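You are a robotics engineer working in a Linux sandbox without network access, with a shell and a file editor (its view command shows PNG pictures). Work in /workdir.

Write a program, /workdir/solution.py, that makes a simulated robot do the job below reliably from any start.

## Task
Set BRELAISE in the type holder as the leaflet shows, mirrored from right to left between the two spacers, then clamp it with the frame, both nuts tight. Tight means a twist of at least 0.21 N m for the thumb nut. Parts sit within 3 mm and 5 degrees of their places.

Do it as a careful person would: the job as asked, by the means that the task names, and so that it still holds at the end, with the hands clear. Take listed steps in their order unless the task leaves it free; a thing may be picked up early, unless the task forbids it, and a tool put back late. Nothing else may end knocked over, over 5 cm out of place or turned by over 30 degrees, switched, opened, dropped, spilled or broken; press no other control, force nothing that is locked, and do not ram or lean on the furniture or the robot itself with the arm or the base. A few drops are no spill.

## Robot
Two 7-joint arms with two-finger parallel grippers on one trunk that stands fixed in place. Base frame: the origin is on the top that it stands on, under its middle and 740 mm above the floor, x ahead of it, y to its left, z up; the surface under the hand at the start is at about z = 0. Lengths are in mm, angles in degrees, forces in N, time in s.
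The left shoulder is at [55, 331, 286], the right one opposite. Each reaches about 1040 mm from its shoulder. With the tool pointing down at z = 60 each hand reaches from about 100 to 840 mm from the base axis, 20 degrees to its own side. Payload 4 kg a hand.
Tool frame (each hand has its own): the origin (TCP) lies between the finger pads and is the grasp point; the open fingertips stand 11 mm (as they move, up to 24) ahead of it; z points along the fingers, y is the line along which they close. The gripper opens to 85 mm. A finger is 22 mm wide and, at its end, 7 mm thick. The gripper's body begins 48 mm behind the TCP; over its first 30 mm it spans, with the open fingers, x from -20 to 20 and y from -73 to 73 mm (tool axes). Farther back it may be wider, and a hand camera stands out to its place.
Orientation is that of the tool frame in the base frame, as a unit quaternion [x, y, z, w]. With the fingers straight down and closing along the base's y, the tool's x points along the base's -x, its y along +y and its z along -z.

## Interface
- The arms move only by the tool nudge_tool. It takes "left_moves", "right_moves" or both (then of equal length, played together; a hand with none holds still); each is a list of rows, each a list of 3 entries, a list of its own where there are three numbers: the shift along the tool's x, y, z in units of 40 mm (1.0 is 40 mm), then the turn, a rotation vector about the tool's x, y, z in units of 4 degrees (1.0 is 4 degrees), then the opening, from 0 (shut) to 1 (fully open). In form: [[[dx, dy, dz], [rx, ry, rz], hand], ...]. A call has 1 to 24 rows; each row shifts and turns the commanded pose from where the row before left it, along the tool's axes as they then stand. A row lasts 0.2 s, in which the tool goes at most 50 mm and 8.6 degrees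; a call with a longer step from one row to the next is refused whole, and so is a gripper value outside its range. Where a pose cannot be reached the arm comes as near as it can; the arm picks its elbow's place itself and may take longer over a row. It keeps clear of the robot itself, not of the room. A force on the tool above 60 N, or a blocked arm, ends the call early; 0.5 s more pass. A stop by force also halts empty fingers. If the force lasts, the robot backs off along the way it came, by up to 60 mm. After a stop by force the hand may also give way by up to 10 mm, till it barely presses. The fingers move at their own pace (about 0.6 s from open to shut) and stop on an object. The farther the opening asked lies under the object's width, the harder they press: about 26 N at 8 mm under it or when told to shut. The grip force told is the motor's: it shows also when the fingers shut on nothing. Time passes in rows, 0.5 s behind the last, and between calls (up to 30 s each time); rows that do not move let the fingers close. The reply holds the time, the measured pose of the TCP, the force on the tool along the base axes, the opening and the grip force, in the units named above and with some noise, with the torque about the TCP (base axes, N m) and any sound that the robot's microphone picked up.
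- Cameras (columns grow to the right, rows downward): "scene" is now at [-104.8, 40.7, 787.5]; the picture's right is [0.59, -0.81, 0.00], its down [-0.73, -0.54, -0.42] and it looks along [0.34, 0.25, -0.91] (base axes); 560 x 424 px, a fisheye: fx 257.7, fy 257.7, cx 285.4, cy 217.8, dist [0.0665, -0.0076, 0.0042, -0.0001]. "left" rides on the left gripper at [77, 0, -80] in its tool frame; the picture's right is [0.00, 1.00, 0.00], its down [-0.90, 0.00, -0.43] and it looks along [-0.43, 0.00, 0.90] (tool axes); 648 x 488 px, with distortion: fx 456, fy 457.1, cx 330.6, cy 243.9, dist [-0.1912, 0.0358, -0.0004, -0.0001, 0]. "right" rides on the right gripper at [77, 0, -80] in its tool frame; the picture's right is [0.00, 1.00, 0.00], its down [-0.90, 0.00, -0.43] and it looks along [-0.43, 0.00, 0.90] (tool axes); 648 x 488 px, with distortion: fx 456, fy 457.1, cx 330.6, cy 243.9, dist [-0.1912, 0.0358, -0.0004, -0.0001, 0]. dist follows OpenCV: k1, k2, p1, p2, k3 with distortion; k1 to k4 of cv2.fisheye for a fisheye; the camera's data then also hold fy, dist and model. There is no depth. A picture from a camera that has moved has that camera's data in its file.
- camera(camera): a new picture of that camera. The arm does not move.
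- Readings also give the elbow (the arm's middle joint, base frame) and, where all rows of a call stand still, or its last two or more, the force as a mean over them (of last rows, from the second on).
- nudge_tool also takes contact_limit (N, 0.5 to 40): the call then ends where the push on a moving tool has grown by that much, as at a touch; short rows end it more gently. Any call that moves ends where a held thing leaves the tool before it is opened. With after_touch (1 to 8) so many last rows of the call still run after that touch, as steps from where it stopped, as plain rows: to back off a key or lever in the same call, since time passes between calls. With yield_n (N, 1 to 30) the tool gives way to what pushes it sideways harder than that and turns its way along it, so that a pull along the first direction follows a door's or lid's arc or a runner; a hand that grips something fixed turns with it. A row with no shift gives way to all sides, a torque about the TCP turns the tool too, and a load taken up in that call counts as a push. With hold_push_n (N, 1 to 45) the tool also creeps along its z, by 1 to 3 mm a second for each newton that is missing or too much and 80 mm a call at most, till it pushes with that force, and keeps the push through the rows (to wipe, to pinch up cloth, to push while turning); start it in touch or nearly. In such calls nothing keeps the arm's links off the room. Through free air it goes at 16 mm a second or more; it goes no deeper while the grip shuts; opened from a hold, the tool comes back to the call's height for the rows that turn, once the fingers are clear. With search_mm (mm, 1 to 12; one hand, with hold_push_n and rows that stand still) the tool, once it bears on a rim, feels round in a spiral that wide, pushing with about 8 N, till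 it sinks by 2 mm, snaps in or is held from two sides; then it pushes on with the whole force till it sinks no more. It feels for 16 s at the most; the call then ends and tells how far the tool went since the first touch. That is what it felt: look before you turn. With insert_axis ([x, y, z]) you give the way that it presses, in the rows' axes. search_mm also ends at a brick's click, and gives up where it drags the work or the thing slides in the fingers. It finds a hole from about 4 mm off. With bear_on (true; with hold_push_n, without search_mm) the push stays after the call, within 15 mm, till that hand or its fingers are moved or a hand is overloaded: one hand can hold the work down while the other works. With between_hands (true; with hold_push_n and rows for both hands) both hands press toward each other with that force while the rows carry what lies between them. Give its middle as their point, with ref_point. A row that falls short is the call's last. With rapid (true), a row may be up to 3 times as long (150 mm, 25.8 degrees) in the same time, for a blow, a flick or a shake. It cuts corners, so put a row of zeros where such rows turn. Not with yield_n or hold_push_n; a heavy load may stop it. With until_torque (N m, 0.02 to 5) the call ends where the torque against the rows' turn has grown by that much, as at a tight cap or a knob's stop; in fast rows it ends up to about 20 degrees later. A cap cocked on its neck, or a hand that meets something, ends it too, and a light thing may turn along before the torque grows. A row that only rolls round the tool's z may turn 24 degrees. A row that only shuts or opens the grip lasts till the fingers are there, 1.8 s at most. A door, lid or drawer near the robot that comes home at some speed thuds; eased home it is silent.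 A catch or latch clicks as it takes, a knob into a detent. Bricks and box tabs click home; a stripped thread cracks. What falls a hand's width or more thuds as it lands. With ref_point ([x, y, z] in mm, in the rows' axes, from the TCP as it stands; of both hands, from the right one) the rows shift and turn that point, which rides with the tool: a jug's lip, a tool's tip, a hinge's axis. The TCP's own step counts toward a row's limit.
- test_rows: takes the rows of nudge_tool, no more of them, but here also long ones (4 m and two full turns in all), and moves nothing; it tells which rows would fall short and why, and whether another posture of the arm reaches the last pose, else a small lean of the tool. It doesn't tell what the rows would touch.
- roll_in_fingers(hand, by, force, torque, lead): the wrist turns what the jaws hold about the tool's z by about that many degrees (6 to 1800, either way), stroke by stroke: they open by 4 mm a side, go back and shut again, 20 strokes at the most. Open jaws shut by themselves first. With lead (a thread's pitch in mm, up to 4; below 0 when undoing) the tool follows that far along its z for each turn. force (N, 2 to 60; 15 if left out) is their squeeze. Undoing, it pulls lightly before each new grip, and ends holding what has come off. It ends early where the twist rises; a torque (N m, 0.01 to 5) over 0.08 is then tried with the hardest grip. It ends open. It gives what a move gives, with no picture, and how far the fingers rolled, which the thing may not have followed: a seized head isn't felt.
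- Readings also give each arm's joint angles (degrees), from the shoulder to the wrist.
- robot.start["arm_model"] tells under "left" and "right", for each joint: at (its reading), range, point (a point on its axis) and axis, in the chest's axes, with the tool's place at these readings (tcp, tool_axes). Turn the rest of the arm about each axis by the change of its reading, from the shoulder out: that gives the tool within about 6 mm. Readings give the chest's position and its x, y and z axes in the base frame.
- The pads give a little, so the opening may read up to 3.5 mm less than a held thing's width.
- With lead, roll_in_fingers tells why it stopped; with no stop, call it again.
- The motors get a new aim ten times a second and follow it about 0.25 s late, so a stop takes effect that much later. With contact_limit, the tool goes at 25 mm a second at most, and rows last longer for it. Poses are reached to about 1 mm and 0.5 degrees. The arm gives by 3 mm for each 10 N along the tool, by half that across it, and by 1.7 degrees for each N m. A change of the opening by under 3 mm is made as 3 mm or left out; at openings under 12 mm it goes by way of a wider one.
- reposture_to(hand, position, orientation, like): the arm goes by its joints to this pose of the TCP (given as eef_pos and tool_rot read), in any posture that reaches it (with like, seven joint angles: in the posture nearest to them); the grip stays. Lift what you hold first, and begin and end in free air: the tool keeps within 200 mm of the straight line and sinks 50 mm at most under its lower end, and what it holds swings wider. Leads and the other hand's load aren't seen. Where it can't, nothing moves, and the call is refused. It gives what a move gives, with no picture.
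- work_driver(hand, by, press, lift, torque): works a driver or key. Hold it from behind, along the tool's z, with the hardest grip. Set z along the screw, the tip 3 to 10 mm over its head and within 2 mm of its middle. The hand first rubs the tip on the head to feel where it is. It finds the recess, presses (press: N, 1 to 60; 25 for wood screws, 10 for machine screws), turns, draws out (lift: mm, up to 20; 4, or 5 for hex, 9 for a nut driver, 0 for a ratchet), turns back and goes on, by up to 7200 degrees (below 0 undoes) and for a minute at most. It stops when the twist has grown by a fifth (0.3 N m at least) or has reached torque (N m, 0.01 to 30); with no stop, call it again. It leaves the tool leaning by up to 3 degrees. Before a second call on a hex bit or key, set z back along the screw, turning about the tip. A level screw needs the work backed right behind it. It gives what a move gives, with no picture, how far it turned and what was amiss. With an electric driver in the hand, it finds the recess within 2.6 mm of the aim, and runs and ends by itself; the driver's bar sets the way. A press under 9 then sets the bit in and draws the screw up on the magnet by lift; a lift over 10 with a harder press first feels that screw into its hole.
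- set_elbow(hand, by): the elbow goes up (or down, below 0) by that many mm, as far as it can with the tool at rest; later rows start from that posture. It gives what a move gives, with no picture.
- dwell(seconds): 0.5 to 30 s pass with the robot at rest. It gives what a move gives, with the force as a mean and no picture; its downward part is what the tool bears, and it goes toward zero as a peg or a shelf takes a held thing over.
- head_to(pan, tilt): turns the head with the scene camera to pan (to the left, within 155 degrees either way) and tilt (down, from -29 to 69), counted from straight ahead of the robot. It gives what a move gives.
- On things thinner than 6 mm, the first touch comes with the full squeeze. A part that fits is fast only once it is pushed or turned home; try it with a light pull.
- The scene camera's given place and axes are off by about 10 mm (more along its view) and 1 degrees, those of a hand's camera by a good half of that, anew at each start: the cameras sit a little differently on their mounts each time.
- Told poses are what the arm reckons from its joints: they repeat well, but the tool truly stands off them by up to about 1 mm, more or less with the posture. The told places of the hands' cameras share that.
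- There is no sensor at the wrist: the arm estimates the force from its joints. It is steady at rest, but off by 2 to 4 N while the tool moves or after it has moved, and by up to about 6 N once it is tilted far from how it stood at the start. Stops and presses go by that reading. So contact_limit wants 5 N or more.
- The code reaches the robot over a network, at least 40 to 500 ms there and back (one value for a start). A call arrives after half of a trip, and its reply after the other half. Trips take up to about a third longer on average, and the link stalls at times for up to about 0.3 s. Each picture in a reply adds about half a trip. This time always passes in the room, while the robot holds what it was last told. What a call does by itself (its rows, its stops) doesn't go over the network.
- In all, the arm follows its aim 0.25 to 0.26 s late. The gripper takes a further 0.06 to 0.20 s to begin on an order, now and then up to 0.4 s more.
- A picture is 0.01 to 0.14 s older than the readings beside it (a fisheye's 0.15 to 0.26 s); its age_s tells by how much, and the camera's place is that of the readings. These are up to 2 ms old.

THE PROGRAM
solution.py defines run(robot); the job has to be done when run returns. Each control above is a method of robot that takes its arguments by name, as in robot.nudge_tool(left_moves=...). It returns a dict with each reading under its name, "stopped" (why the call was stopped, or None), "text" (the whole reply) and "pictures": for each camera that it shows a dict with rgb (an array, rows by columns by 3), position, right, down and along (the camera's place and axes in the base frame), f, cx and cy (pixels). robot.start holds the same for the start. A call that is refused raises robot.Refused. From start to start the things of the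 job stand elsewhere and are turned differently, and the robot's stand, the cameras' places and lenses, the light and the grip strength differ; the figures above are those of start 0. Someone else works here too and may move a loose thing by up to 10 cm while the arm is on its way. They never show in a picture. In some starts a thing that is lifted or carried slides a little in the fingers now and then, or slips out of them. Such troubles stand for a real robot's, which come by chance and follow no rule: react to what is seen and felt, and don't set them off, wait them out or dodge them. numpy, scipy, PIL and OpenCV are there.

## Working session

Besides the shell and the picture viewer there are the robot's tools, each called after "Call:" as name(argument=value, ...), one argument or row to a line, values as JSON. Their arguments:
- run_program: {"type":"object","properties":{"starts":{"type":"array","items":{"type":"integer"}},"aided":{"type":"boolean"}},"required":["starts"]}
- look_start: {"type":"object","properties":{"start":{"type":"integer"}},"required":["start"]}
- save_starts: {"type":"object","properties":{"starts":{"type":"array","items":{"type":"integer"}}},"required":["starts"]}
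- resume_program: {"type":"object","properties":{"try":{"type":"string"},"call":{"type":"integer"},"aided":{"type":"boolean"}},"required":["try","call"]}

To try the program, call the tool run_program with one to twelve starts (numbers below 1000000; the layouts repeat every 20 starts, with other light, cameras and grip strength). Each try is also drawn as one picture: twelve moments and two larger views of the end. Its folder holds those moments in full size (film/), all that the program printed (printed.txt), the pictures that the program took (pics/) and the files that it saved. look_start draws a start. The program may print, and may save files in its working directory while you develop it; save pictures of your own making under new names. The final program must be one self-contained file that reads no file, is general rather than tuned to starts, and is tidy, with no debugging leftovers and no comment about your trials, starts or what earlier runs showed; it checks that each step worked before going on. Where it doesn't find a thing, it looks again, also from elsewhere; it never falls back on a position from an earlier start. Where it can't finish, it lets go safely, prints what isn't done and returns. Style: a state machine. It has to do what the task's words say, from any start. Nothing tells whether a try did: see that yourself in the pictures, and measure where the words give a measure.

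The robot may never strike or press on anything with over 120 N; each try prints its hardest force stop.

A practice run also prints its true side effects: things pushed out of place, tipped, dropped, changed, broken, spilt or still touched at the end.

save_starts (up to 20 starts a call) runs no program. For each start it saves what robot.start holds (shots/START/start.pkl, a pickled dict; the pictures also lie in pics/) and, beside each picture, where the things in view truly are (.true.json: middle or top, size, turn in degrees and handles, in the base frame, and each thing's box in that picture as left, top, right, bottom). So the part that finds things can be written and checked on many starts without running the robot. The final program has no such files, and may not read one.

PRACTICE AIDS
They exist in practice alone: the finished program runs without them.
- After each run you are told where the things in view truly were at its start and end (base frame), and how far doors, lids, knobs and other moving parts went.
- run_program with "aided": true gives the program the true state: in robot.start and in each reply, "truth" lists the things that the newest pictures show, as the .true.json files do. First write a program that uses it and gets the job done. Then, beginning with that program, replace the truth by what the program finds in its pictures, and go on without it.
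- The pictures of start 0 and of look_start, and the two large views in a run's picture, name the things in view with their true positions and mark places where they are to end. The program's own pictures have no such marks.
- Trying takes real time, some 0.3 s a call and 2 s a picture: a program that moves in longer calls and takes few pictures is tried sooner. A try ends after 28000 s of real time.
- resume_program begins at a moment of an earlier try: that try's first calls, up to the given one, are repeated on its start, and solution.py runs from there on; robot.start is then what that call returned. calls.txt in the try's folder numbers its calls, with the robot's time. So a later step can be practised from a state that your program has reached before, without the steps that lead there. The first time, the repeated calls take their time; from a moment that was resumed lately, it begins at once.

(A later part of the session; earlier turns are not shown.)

View /tmp/m0.png

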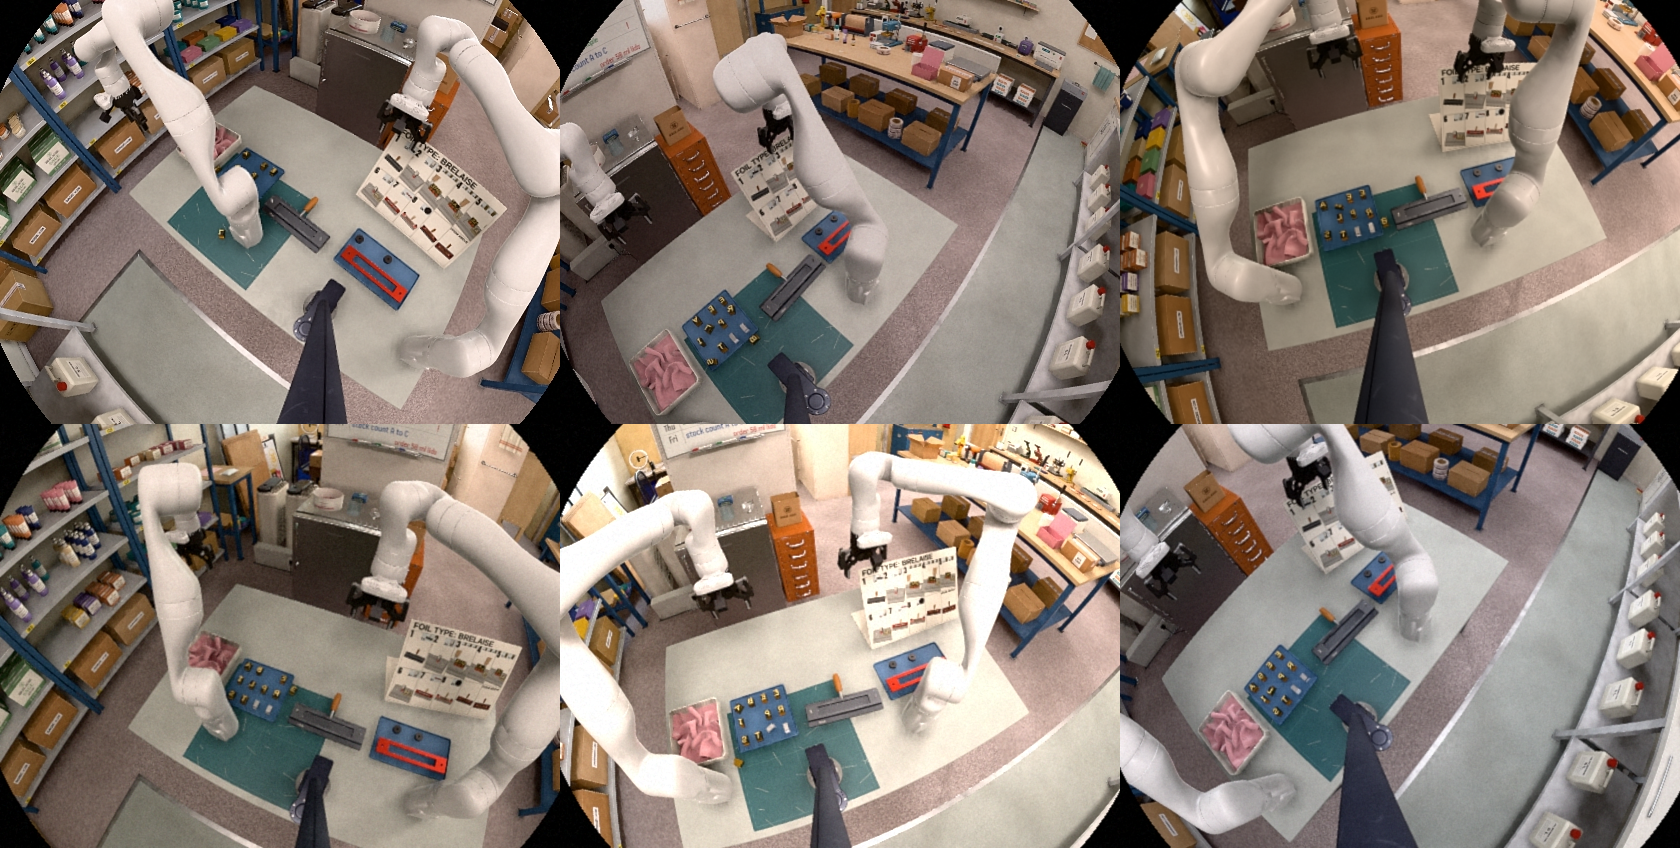

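View /tmp/m6.png

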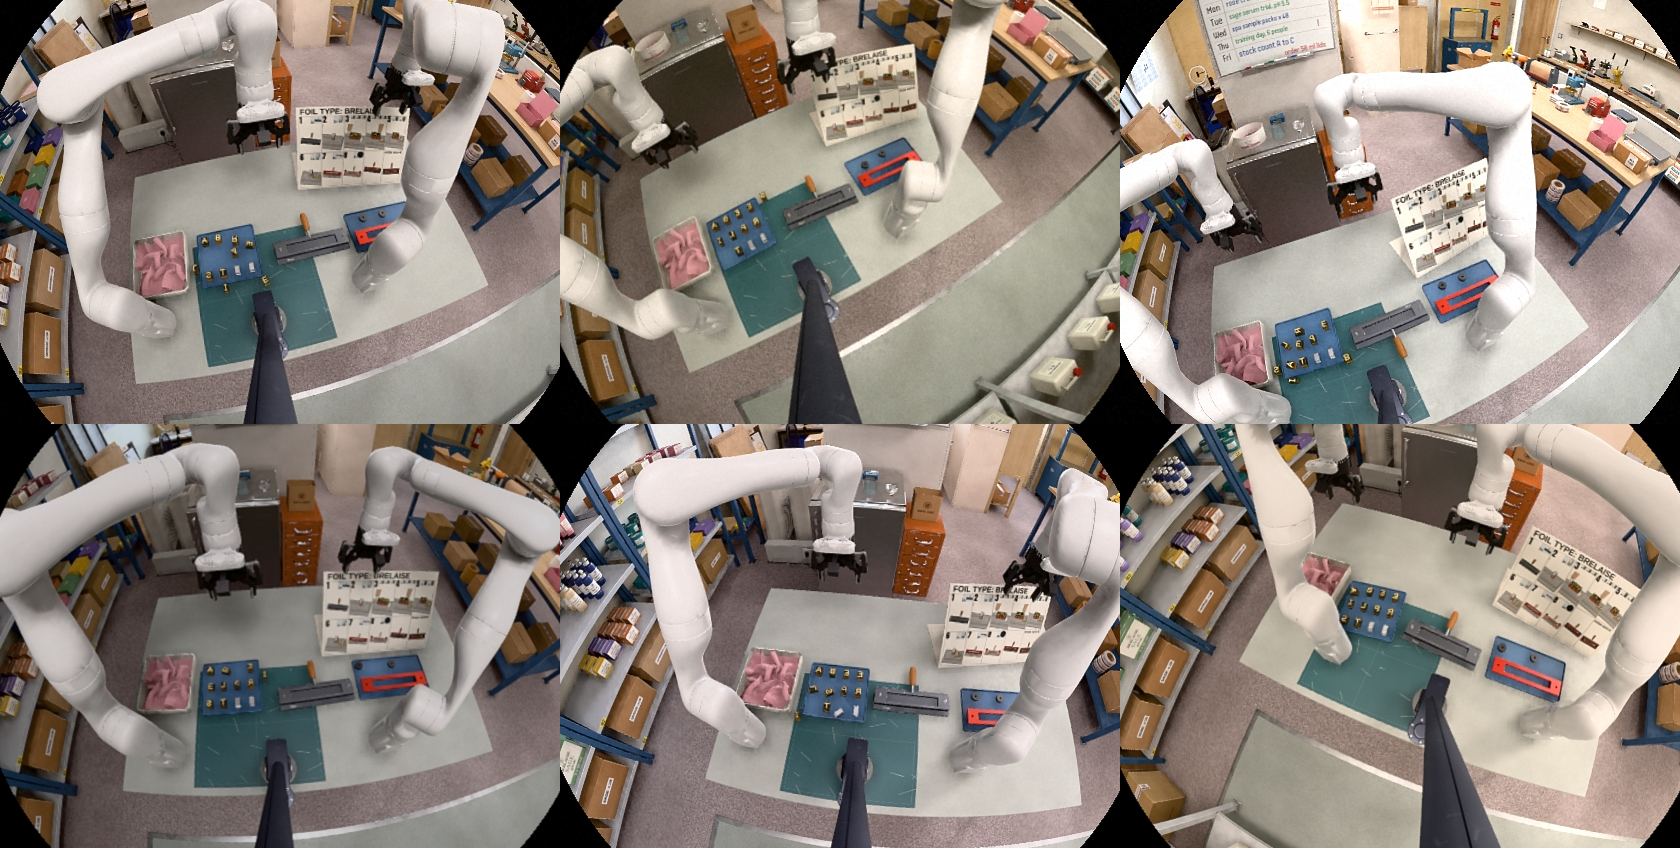

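View /tmp/m12.png

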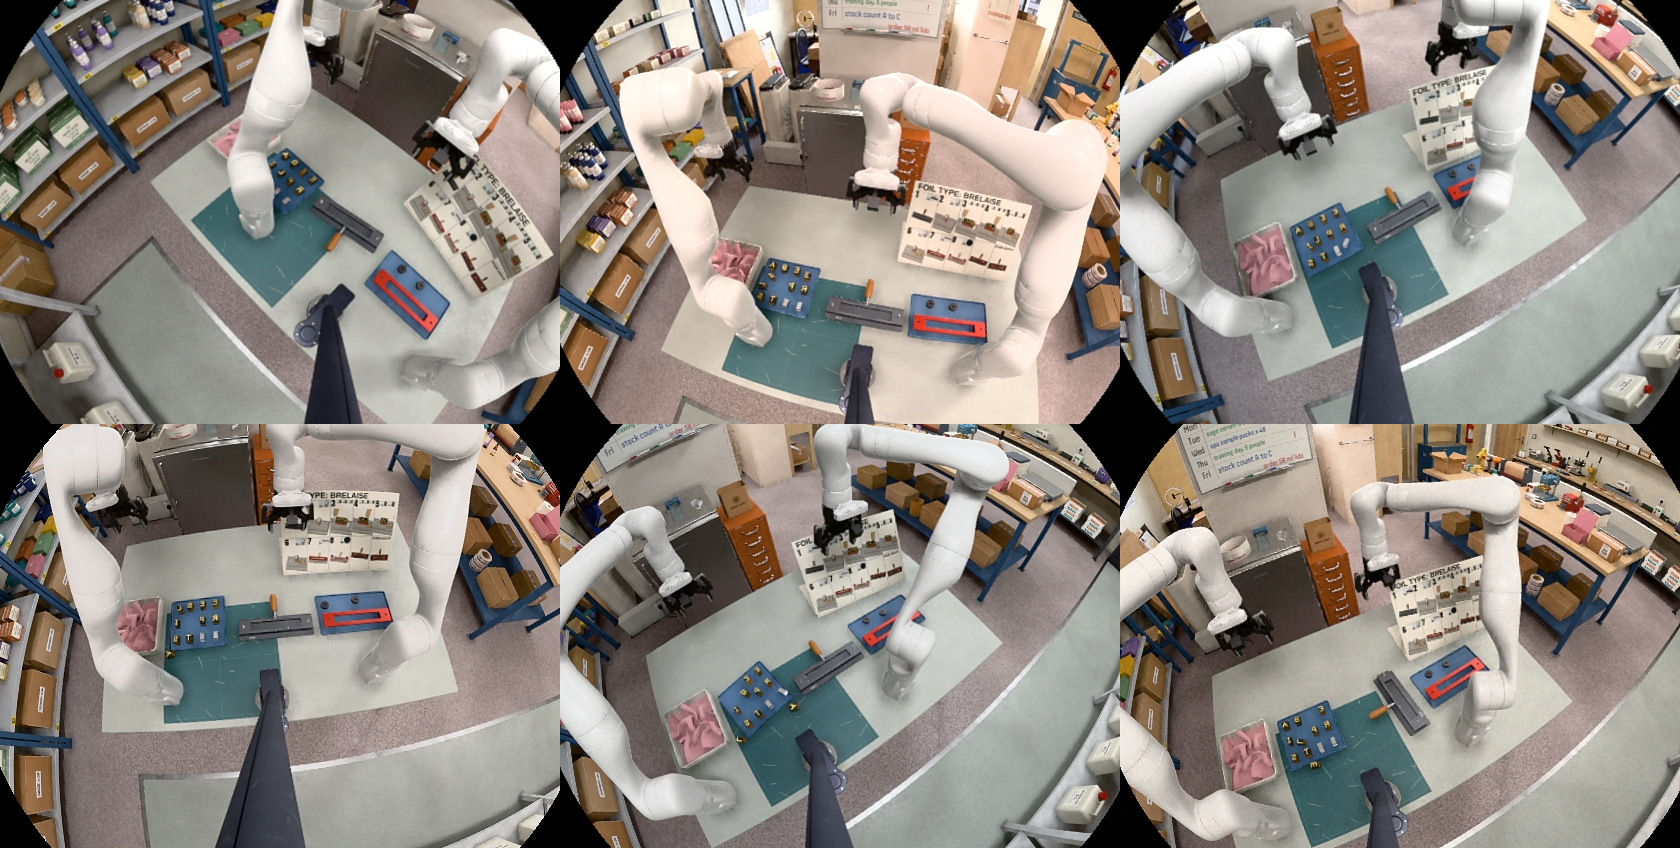

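```bash
mkdir -p /workdir/dev; cd /workdir; cat > dev/base0.py <<'E'
import numpy as np, cv2, pickle, time
from scipy.spatial.transform import Rotation as Rot

def Rz(d): return Rot.from_euler('z', d, degrees=True).as_matrix()
def Ry(d): return Rot.from_euler('y', d, degrees=True).as_matrix()
def Rx(d): return Rot.from_euler('x', d, degrees=True).as_matrix()
DOWN = np.diag([-1., 1., -1.])

class Bot:
    def __init__(s, robot):
        s.r = robot; s.last = robot.start; s.n = 0
        s.grip = {h: min(1.0, robot.start[h+'_gripper_width']/85) for h in ('left','right')}
    def pose(s, h):
        return np.array(s.last[h+'_eef_pos'], float), Rot.from_quat(s.last[h+'_tool_rot']).as_matrix()
    def call(s, name, **k):
        t=time.time()
        out = getattr(s.r, name)(**k)
        if 'left_eef_pos' in out: s.last = out
        print(name, {a:b for a,b in k.items() if 'moves' not in a}, 'stopped', out.get('stopped'), 'clock', out.get('clock'), 'pics', list(out.get('pictures',{}) or {}), 'dt %.2f'%(time.time()-t))
        return out
    def rows(s, h, p1, R1, g=None, step=45., turn=8., start=None):
        p0, R0 = start if start is not None else s.pose(h)
        g = s.grip[h] if g is None else g
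        rv = Rot.from_matrix(R0.T @ R1).as_rotvec(degrees=True)
        n = max(1, int(np.ceil(max(np.linalg.norm(p1-p0)/step, np.linalg.norm(rv)/turn))))
        out = []; R = R0
        for i in range(n):
            out.append([list(map(float, R.T @ (p1-p0)/n/40)), list(map(float, rv/n/4)), float(g)])
            R = R @ Rot.from_rotvec(rv/n, degrees=True).as_matrix()
        return out
    def go(s, h, p, R, g=None, step=45., turn=8., **k):
        p = np.array(p, float)
        rows = s.rows(h, p, R, g, step, turn)
        if g is not None: s.grip[h] = g
        for i in range(0, len(rows), 24):
            out = s.call('nudge_tool', **{h+'_moves': rows[i:i+24]}, **k)
            if out['stopped']: break
        q, Q = s.pose(h)
        print('   ->', h, q, 'err', np.round(q-p,1), 'rot err', np.round(Rot.from_matrix(Q @ R.T).as_rotvec(degrees=True),1), 'F', out[h+'_ft_force'], 'w', out[h+'_gripper_width'], 'J', out[h+'_joint angles'])
        return out
    def pic(s, cam, tag=''):
        out = s.call('camera', camera=cam)
        p = out['pictures'][cam]
        s.n += 1
        pickle.dump({k:v for k,v in out.items()}, open(f'p{s.n:03d}_{cam}_{tag}.pkl','wb'))
        return p
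E
cat > dev/exp1.py <<'E'
def T(truth,name): return [t for t in truth if t['name']==name]
def look(b,h,target,dist,R,tag):
    along = R@np.array([-0.43,0,0.9028]); cam = np.array(target)-along*dist
    p = cam - R@np.array([77,0,-80.])
    b.go(h,p,R); b.pic(h,tag)
def run(robot):
    b=Bot(robot)
    tr=robot.start['truth']; print(type(tr))
    if isinstance(tr,dict): tr=tr['things']
    print([t['name'] for t in tr])
    L=np.array([482,-101,133.]); yaw=-7
    o=b.go('right',[350,60,350],DOWN)
    print(o['text'])
    R=Rz(yaw)@Ry(-25)@DOWN
    look(b,'right',L,400,R,'leaf')
    for k,(u,v) in enumerate([(130,1),(0,1),(-130,1),(-130,-1),(0,-1),(130,-1)]):
        tgt=L+Rz(yaw)@np.array([v*38+0,u,v*53.-10])
        along = R@np.array([-0.43,0,0.9028])
        look(b,'right',tgt+R@np.array([-25,0,0.]),190,R,'leaf%d'%k)
    b.go('right',[300,100,280],DOWN)
    look(b,'right',[225,228,22],300,DOWN,'holder')
    look(b,'right',[235,228,22],200,DOWN,'holder')
    look(b,'right',[235,298,22],170,DOWN,'holder')
    look(b,'right',[235,158,22],170,DOWN,'holder')
    look(b,'right',[235,-70,22],280,DOWN,'frame')
    look(b,'right',[245,10,22],170,DOWN,'frame')
    b.go('left',[240,700,261],DOWN)
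    look(b,'left',[260,490,22],300,DOWN,'type')
    look(b,'left',[260,490,22],200,DOWN,'type')
    b.pic('scene')
E
cat dev/base0.py dev/exp1.py > solution.py
```

```text
(no output)
```

Call:
run_program(
  starts=[0],
  aided=true,
)

```text
start 0: the program ran to its end; ended at 35 s after 34 calls; force stops 0; side effects: none; picture: runs/003_start0/film.png
truly, at the start (base frame, mm): type holder middle [225.0, 228.0, 22.0], turned -94.0 degrees; letter b block middle [232.0, 535.0, 16.0], turned 32.0 degrees; letter e block middle [301.0, 462.0, 16.0], turned -90.0 degrees; letter l block middle [1.0, 401.0, 12.0], turned 125.0 degrees; letter a block middle [301.0, 554.0, 16.0], turned -90.0 degrees; letter i block middle [181.0, 600.0, 12.0], turned -93.0 degrees; letter s block middle [131.0, 546.0, 12.0], turned 164.0 degrees; letter e block middle [301.0, 416.0, 16.0], turned -90.0 degrees; blank spacer middle [186.0, 456.0, 14.0], turned -99.0 degrees; clamp frame middle [190.0, -82.0, 19.0], turned -94.0 degrees; thumb nut middle [264.0, 19.0, 12.0], turned 53.0 degrees; thumb nut middle [261.0, -98.0, 12.0], turned -94.0 degrees; foil type leaflet middle [482.0, -101.0, 133.0], turned -97.0 degrees; face cloth middle [246.0, 716.0, 18.0], its own corners [[344.0, 804.0, 16.0], [155.0, 805.0, 7.0], [146.0, 653.0, 7.0], [344.0, 626.0, 11.0]], 39% lying open; face cloth tray middle [245.0, 715.0, 20.0], turned -90.0 degrees; letter t block middle [179.0, 508.0, 16.0], turned -90.0 degrees
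truly, at the end (base frame, mm): type holder middle [225.0, 228.0, 22.0], turned -94.0 degrees; letter b block middle [232.0, 535.0, 16.0], turned 32.0 degrees; letter e block middle [301.0, 462.0, 16.0], turned -90.0 degrees; letter l block middle [1.0, 401.0, 12.0], turned 125.0 degrees; letter a block middle [301.0, 554.0, 16.0], turned -90.0 degrees; letter i block middle [181.0, 600.0, 12.0], turned -93.0 degrees; letter e block middle [301.0, 416.0, 16.0], turned -90.0 degrees; blank spacer middle [186.0, 456.0, 14.0], turned -99.0 degrees; blank spacer middle [179.0, 416.0, 14.0], turned -90.0 degrees; clamp frame middle [190.0, -82.0, 19.0], turned -94.0 degrees; thumb nut middle [264.0, 19.0, 12.0], turned 53.0 degrees; thumb nut middle [261.0, -98.0, 12.0], turned -94.0 degrees; letter p block middle [240.0, 462.0, 16.0], turned -90.0 degrees; brass type tray middle [240.0, 485.0, 6.0], turned -90.0 degrees; letter t block middle [179.0, 508.0, 16.0], turned -90.0 degrees; type clamp tray middle [218.0, -84.0, 8.0], turned -94.0 degrees
.7, 118.1]
nudge_tool {} stopped None clock 18.9 pics [] dt 1.47
   -> right [172.6 228.8 211.7] err [-0.4  0.8 -1.1] rot err [-0.2  0.  -0.2] F [0.0, 2.0, -0.8] w 85.1 J [76.5, 40.0, -4.0, 66.3, 2.7, 74.1, 99.5]
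camera {'camera': 'right'} stopped None clock None pics ['right'] dt 0.83
nudge_tool {} stopped None clock 20.6 pics [] dt 1.10
   -> right [226.3 227.3 122.5] err [ 0.3 -0.7 -0.1] rot err [0.2 0.2 0.3] F [0.5, 0.8, -0.7] w 85.1 J [70.5, 46.2, -5.0, 71.6, 3.8, 62.2, 104.5]
camera {'camera': 'right'} stopped None clock None pics ['right'] dt 0.75
nudge_tool {} stopped None clock 22.1 pics [] dt 0.85
   -> right [239.2 299.1  95. ] err [ 0.3  1.1 -0.5] rot err [-0.3  0.2 -0.3] F [1.9, 0.7, -1.0] w 85.1 J [72.8, 58.5, -3.0, 50.5, 2.6, 71.5, 104.5]
camera {'camera': 'right'} stopped None clock None pics ['right'] dt 0.69
nudge_tool {} stopped None clock 24.6 pics [] dt 1.81
   -> right [238.6 158.   94.8] err [-0.3  0.  -0.7] rot err [ 0.2 -0.3  0.2] F [2.6, 1.2, 0.0] w 85.1 J [67.5, 41.0, -4.0, 88.5, 3.6, 50.3, 107.5]
camera {'camera': 'right'} stopped None clock None pics ['right'] dt 0.72
nudge_tool {} stopped None clock 26.7 pics [] dt 1.28
   -> right [191.5 -70.5 195.1] err [-0.1 -0.5  0.3] rot err [ 0.5 -0.1 -0.2] F [1.4, -1.6, 0.0] w 85.1 J [57.0, 6.5, -6.4, 123.0, 0.8, 50.1, 115.9]
camera {'camera': 'right'} stopped None clock None pics ['right'] dt 0.76
nudge_tool {} stopped None clock 29.2 pics [] dt 1.59
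   -> right [248.4   9.5  95.7] err [-0.5 -0.5  0.2] rot err [-0.1  0.3 -0.1] F [0.0, 0.6, -1.1] w 85.1 J [58.0, 28.6, -3.5, 114.4, 2.4, 37.4, 116.8]
camera {'camera': 'right'} stopped None clock None pics ['right'] dt 1.01
nudge_tool {} stopped None clock 31.1 pics [] dt 1.25
   -> left [239.9 700.2 260.9] err [-0.1  0.2 -0.1] rot err [0.1 0.2 0. ] F [-0.3, -2.1, -0.3] w 85.1 J [-56.2, 16.5, 10.3, 95.8, -2.9, 68.0, -112.7]
nudge_tool {} stopped None clock 32.9 pics [] dt 1.29
   -> left [207.  489.  213.1] err [-1.  -1.   0.3] rot err [ 0.  -0.2  0. ] F [0.1, -0.8, 0.9] w 85.1 J [-43.9, -5.7, 3.6, 131.0, 0.2, 54.5, -132.6]
camera {'camera': 'left'} stopped None clock None pics ['left'] dt 0.82
nudge_tool {} stopped None clock 34.4 pics [] dt 0.94
   -> left [251.8 489.7 122.5] err [ 0.8 -0.3 -0.1] rot err [-0.2  0.   0. ] F [0.4, -1.7, 0.1] w 85.1 J [-43.3, 11.5, -3.4, 136.4, 0.9, 32.2, -140.8]
camera {'camera': 'left'} stopped None clock None pics ['left'] dt 1.04
camera {'camera': 'scene'} stopped None clock None pics ['scene'] dt 0.96
```

```bash
cd /workdir; ls -R runs/003_start0; cat runs/003_start0/printed.txt | head -70; cat runs/003_start0/calls.txt | head -20
```

```text
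runs/003_start0:
calls.txt
film
film.png
p001_right_leaf.pkl
p002_right_leaf0.pkl
p003_right_leaf1.pkl
p004_right_leaf2.pkl
p005_right_leaf3.pkl
p006_right_leaf4.pkl
p007_right_leaf5.pkl
p008_right_holder.pkl
p009_right_holder.pkl
p010_right_holder.pkl
p011_right_holder.pkl
p012_right_frame.pkl
p013_right_frame.pkl
p014_left_type.pkl
p015_left_type.pkl
p016_scene_.pkl
pics
printed.txt
solution.py

runs/003_start0/film:
00_0s.png
01_6s.png
02_6s.png
03_12s.png
04_17s.png
05_22s.png
06_22s.png
07_29s.png
08_34s.png
09_35s.png
10_35s.png
11_35s.png

runs/003_start0/pics:
000_left.json
000_left.png
000_right.json
000_right.png
000_scene.json
000_scene.png
003_right.json
003_right.png
006_right.json
006_right.png
008_right.json
008_right.png
010_right.json
010_right.png
013_right.json
013_right.png
015_right.json
015_right.png
017_right.json
017_right.png
021_right.json
021_right.png
023_right.json
023_right.png
025_right.json
025_right.png
028_right.json
028_right.png
030_right.json
030_right.png
033_right.json
033_right.png
036_left.json
036_left.png
039_left.json
039_left.png
040_scene.json
040_scene.png
<class 'list'>
['type holder', 'letter b block', 'letter e block', 'letter l block', 'letter a block', 'letter i block', 'letter s block', 'letter e block', 'blank spacer', 'clamp frame', 'thumb nut', 'thumb nut', 'foil type leaflet', 'face cloth', 'face cloth tray', 'letter t block']
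nudge_tool {} stopped None clock 1.2 pics [] dt 0.83
   -> right [349.7  59.7 349.4] err [-0.3 -0.3 -0.6] rot err [ 0.1 -0.2  0. ] F [1.3, 1.3, -1.1] w 85.1 J [51.8, 23.9, -2.4, 68.2, 1.1, 87.6, 125.9]
clock: 1.2
left_eef_pos: [64.8, 801.0, 261.3]
left_tool_rot: [0.0, 1.0, -0.001, 0.0]
left_ft_force: [0.1, 0.0, -0.1]
left_ft_torque: [0.01, 0.02, -0.01]
left_gripper_width: 85.1
left_gripper_force: 0.0
left_joint angles: [-80.7, 24.3, 13.4, 84.4, -5.8, 72.1, -85.2]
left_elbow: [83.1, 503.2, 669.0]
right_eef_pos: [349.7, 59.7, 349.4]
right_tool_rot: [0.0, 1.0, 0.001, 0.002]
right_ft_force: [1.3, 1.3, -1.1]
right_ft_torque: [-0.19, 0.31, 0.02]
right_gripper_width: 85.1
right_gripper_force: 0.1
right_joint angles: [51.8, 23.9, -2.4, 68.2, 1.1, 87.6, 125.9]
right_elbow: [168.9, -199.0, 671.1]
right joints allow a turn about the tool's z of: [340.0, -60.0]
chest position: [-0.1, 0.0, 285.8]
chest axes: [[1.0, 0.0, 0.0], [0.0, 1.0, 0.0], [0.0, 0.0, 1.0]]
head pan, tilt: [36.4, 64.9]
nudge_tool {} stopped None clock 2.8 pics [] dt 0.96
   -> right [279.2 -76.1 348.1] err [ 0.6 -0.1  0.5] rot err [ 0.1  0.1 -0.1] F [0.3, 0.7, -0.1] w 85.1 J [63.6, -2.6, -7.3, 106.8, 25.3, 72.0, 94.8]
camera {'camera': 'right'} stopped None clock None pics ['right'] dt 1.11
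nudge_tool {} stopped None clock 5.7 pics [] dt 1.67
   -> right [513.9  26.6 268.2] err [-1.5  0.7  0.7] rot err [-0.1  0.1  0. ] F [-0.4, 0.1, -1.5] w 85.1 J [50.0, 28.2, 1.9, 81.9, 23.1, 57.5, 114.3]
camera {'camera': 'right'} stopped None clock None pics ['right'] dt 1.05
nudge_tool {} stopped None clock 7.9 pics [] dt 1.29
   -> right [ 500.9 -102.6  267.1] err [ 1.3  0.6 -0.4] rot err [-0.1  0.1  0. ] F [1.8, 1.9, 0.9] w 85.1 J [40.8, 15.8, 3.9, 101.1, 22.2, 47.0, 122.9]
camera {'camera': 'right'} stopped None clock None pics ['right'] dt 0.72
nudge_tool {} stopped None clock 9.4 pics [] dt 0.87
   -> right [ 483.5 -232.1  266.8] err [-0.2  0.1 -0.7] rot err [ 0.3 -0.   0.4] F [1.0, -0.7, -0.5] w 85.1 J [26.0, 5.6, 5.8, 114.5, 16.7, 38.6, 141.8]
camera {'camera': 'right'} stopped None clock None pics ['right'] dt 0.75
nudge_tool {} stopped None clock 11.8 pics [] dt 1.39
   -> right [ 409.3 -224.   161.5] err [ 1.  -1.1 -0. ] rot err [-0.3 -0.1 -0.3] F [2.1, 1.1, -0.8] w 85.1 J [48.3, 10.0, 21.9, 135.9, 37.7, 17.4, 110.7]
camera {'camera': 'right'} stopped None clock None pics ['right'] dt 0.94
nudge_tool {} stopped None clock 13.4 pics [] dt 0.96
   -> right [424.1 -93.5 161.6] err [-0.   0.4  0.1] rot err [-0.4 -0.2  0.1] F [1.1, 0.6, 0.5] w 85.1 J [60.2, 19.9, 16.5, 120.5, 31.4, 28.4, 101.6]
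camera {'camera': 'right'} stopped None clock None pics ['right'] dt 0.70
nudge_tool {} stopped None clock 15.1 pics [] dt 0.98
   -> right [440.   35.5 162.2] err [0.  0.4 0.7] rot err [0.  0.2 0.1] F [2.0, 1.5, 0.7] w 85.1 J [64.5, 31.1, 11.8, 99.6, 24.6, 40.4, 100.5]
camera {'camera': 'right'} stopped None clock None pics ['right'] dt 0.65
nudge_tool {} stopped None clock 17.2 pics [] dt 1.19
   -> right [299.9  98.8 281.6] err [-0.1 -1.2  1.6] rot err [ 0.5 -0.3  0. ] F [0.8, -0.4, 2.1] w 85.1 J [58.7, 25.8, -3.1, 77.9, 1.5, 75.7, 118.1]
nudge_tool {} stopped None clock 18.9 pics [] dt 1.47
   -> right [172.6 228.8 211.7] err [-0.4  0.8 -1.1] rot err [-0.2  0.  -0.2] F [0.0, 2.0, -0.8] w 85.1 J [76.5, 40.0, -4.0, 66.3, 2.7, 74.1, 99.5]
camera {'camera': 'right'} stopped None clock None pics ['right'] dt 0.83
nudge_tool {} stopped None clock 20.6 pics [] dt 1.10
   -> right [226.3 227.3 122.5] err [ 0.3 -0.7 -0.1] rot err [0.2 0.2 0.3] F [0.5, 0.8, -0.7] w 85.1 J [70.5, 46.2, -5.0, 71.6, 3.8, 62.2, 104.5]
camera {'camera': 'right'} stopped None clock None pics ['right'] dt 0.75
nudge_tool {} stopped None clock 22.1 pics [] dt 0.85
   -> right [239.2 299.1  95. ] err [ 0.3  1.1 -0.5] rot err [-0.3  0.2 -0.3] F [1.9, 0.7, -1.0] w 85.1 J [72.8, 58.5, -3.0, 50.5, 2.6, 71.5, 104.5]
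camera {'camera': 'right'} stopped None clock None pics ['right'] dt 0.69
nudge_tool {} stopped None clock 24.6 pics [] dt 1.81
   -> right [238.6 158.   94.8] err [-0.3  0.  -0.7] rot err [ 0.2 -0.3  0.2] F [2.6, 1.2, 0.0] w 85.1 J [67.5, 41.0, -4.0, 88.5, 3.6, 50.3, 107.5]
camera {'camera': 'right'} stopped None clock None pics ['right'] dt 0.72
nudge_tool {} stopped None clock 26.7 pics [] dt 1.28
   -> right [191.5 -70.5 195.1] err [-0.1 -0.5  0.3] rot err [ 0.5 -0.1 -0.2] F [1.4, -1.6, 0.0] w 85.1 J [57.0, 6.5, -6.4, 123.0, 0.8, 50.1, 115.9]
camera {'camera': 'right'} stopped None clock None pics ['right'] dt 0.76
nudge_tool {} stopped None clock 29.2 pics [] dt 1.59
   -> right [248.4   9.5  95.7] err [-0.5 -0.5  0.2] rot err [-0.1  0.3 -0.1] F [0.0, 0.6, -1.1] w 85.1 J [58.0, 28.6, -3.5, 114.4, 2.4, 37.4, 116.8]
camera {'camera': 'right'} stopped None clock None pics ['right'] dt 1.01
nudge_tool {} stopped None clock 31.1 pics [] dt 1.25
   -> left [239.9 700.2 260.9] err [-0.1  0.2 -0.1] rot err [0.1 0.2 0. ] F [-0.3, -2.1, -0.3] w 85.1 J [-56.2, 16.5, 10.3, 95.8, -2.9, 68.0, -112.7]
nudge_tool {} stopped None clock 32.9 pics [] dt 1.29
   -> left [207.  489.  213.1] err [-1.  -1.   0.3] rot err [ 0.  -0.2  0. ] F [0.1, -0.8, 0.9] w 85.1 J [-43.9, -5.7, 3.6, 131.0, 0.2, 54.5, -132.6]
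1 1.2 s nudge_tool
2 2.8 s nudge_tool
3 3.0 s camera
4 5.7 s nudge_tool
5 5.8 s camera
6 7.9 s nudge_tool
7 8.1 s camera
8 9.4 s nudge_tool
9 9.6 s camera
10 11.8 s nudge_tool
11 11.9 s camera
12 13.4 s nudge_tool
13 13.6 s camera
14 15.1 s nudge_tool
15 15.3 s camera
16 17.2 s nudge_tool
17 18.9 s nudge_tool
18 19.0 s camera
19 20.6 s nudge_tool
20 20.8 s camera
```

View /workdir/runs/003_start0/film.png

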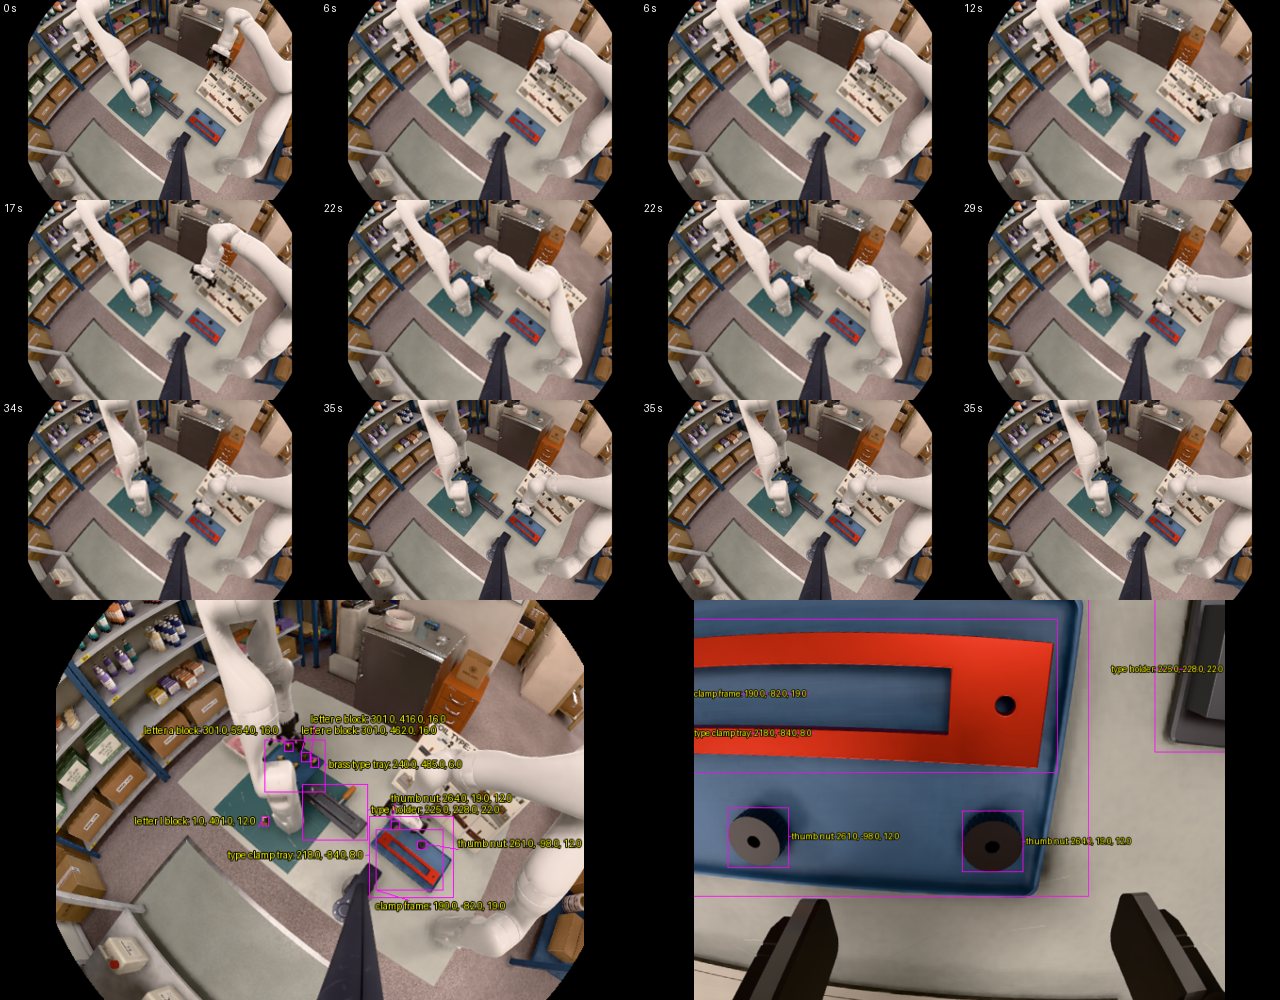

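```bash
cd /workdir/runs/003_start0; python3 - <<'E'
import cv2,numpy as np
def ld(n): return cv2.imread(f'pics/{n}.png')[::-1,::-1]
cv2.imwrite('/tmp/a.png',cv2.resize(ld('003_right'),None,fx=2.2,fy=2.2,interpolation=cv2.INTER_CUBIC))
cv2.imwrite('/tmp/b.png',np.vstack([np.hstack([ld('006_right'),ld('008_right'),ld('010_right')]),np.hstack([ld('017_right'),ld('015_right'),ld('013_right')])]))
E
```

```text
(no output)
```

View /tmp/a.png

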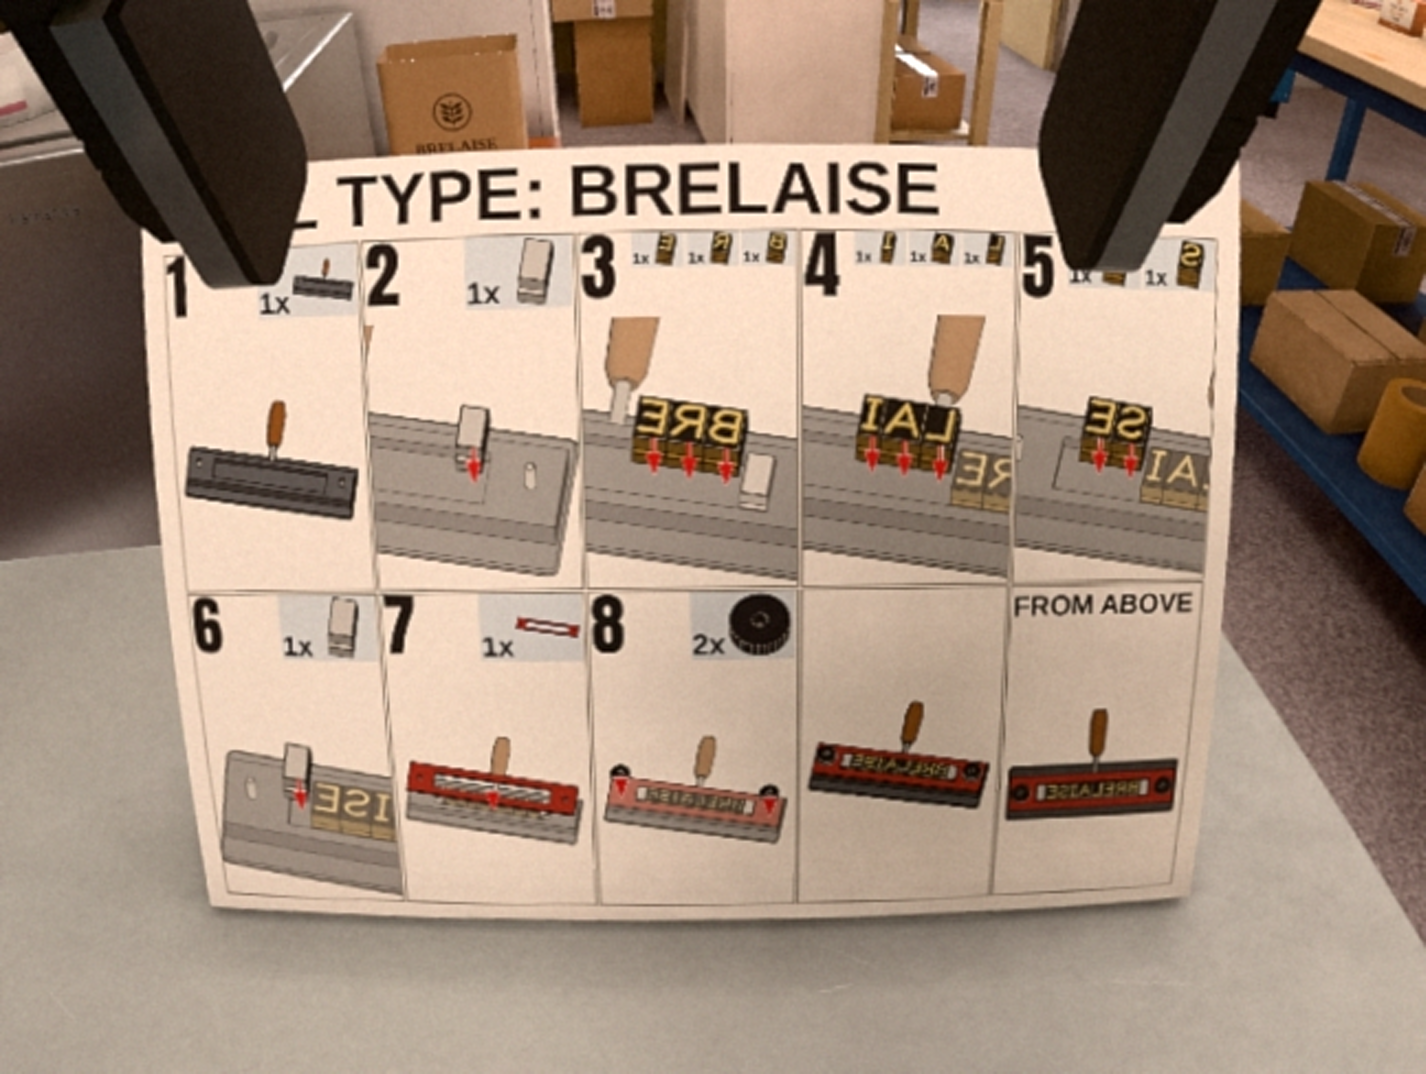

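View /tmp/b.png

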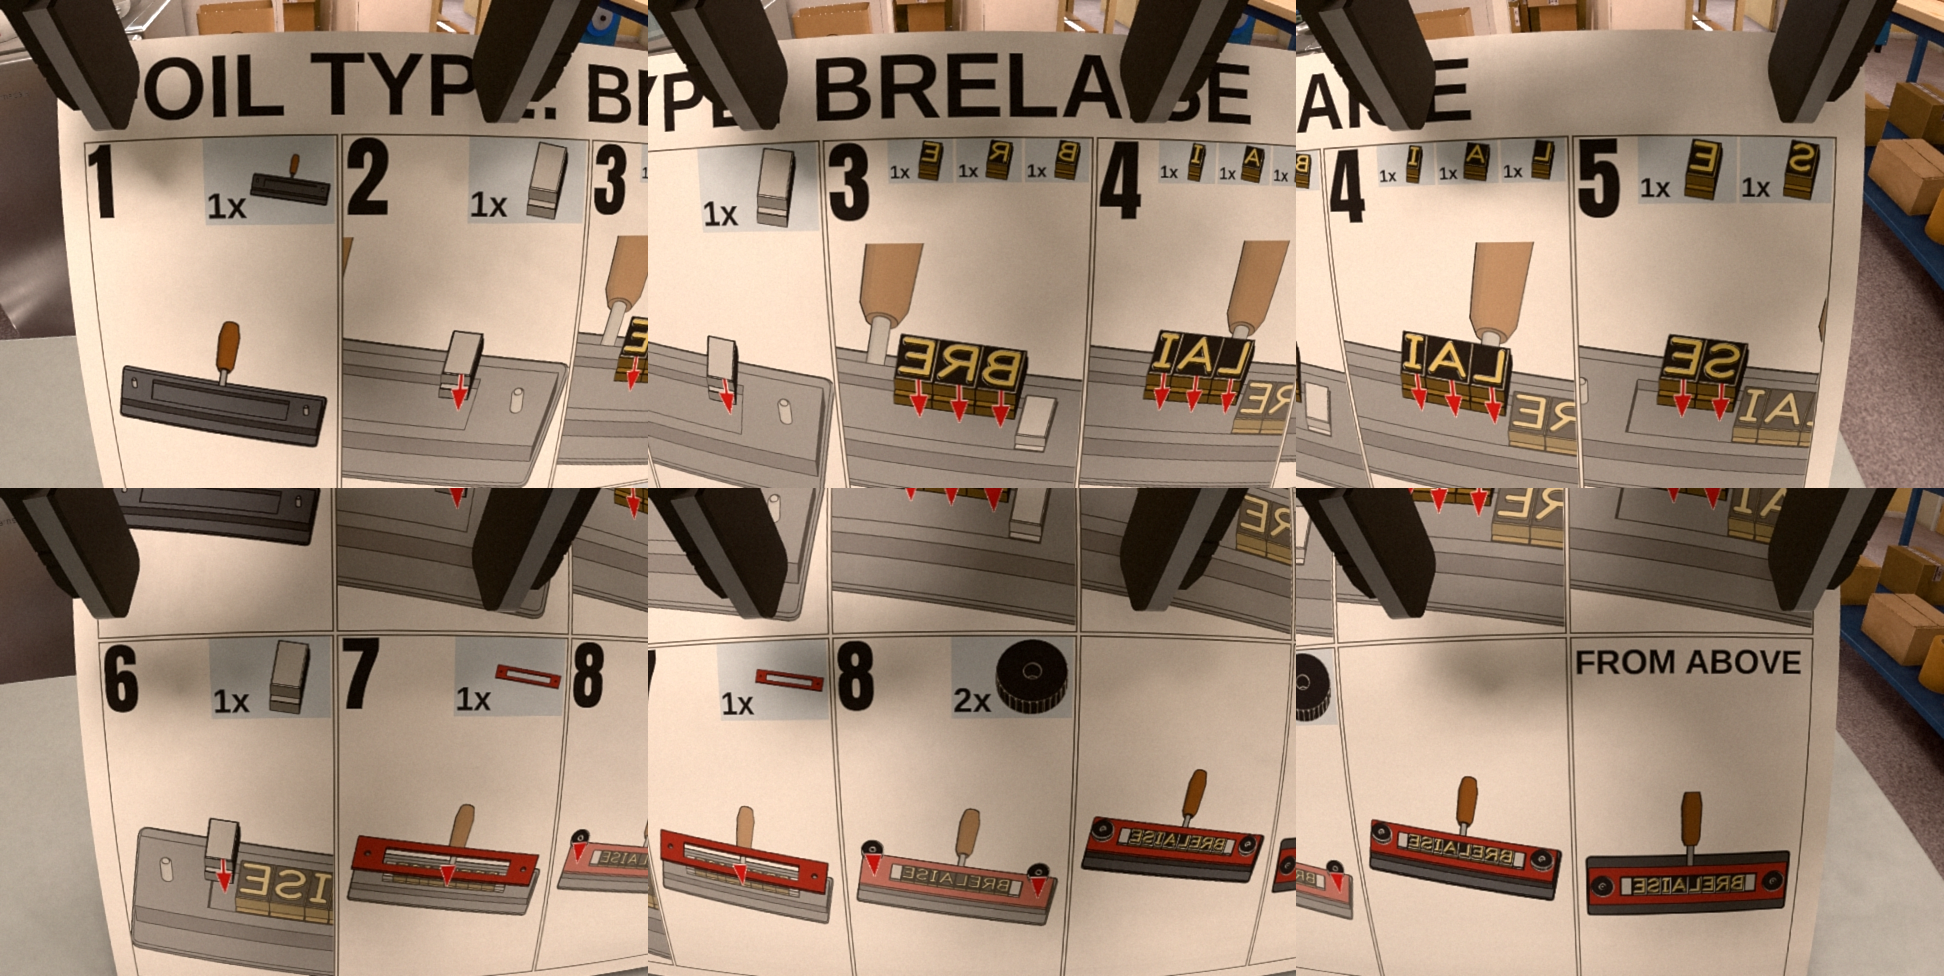

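```bash
cd /workdir/runs/003_start0; python3 - <<'E'
import cv2,numpy as np
def ld(n): return cv2.resize(cv2.imread(f'pics/{n}.png')[::-1,::-1],None,fx=1.5,fy=1.5,interpolation=cv2.INTER_CUBIC)
cv2.imwrite('/tmp/a.png',np.vstack([np.hstack([ld('021_right'),ld('023_right')]),np.hstack([ld('025_right'),ld('028_right')])]))
cv2.imwrite('/tmp/b.png',np.vstack([np.hstack([ld('030_right'),ld('033_right')]),np.hstack([ld('036_left'),ld('039_left')])]))
E
```

```text
(no output)
```

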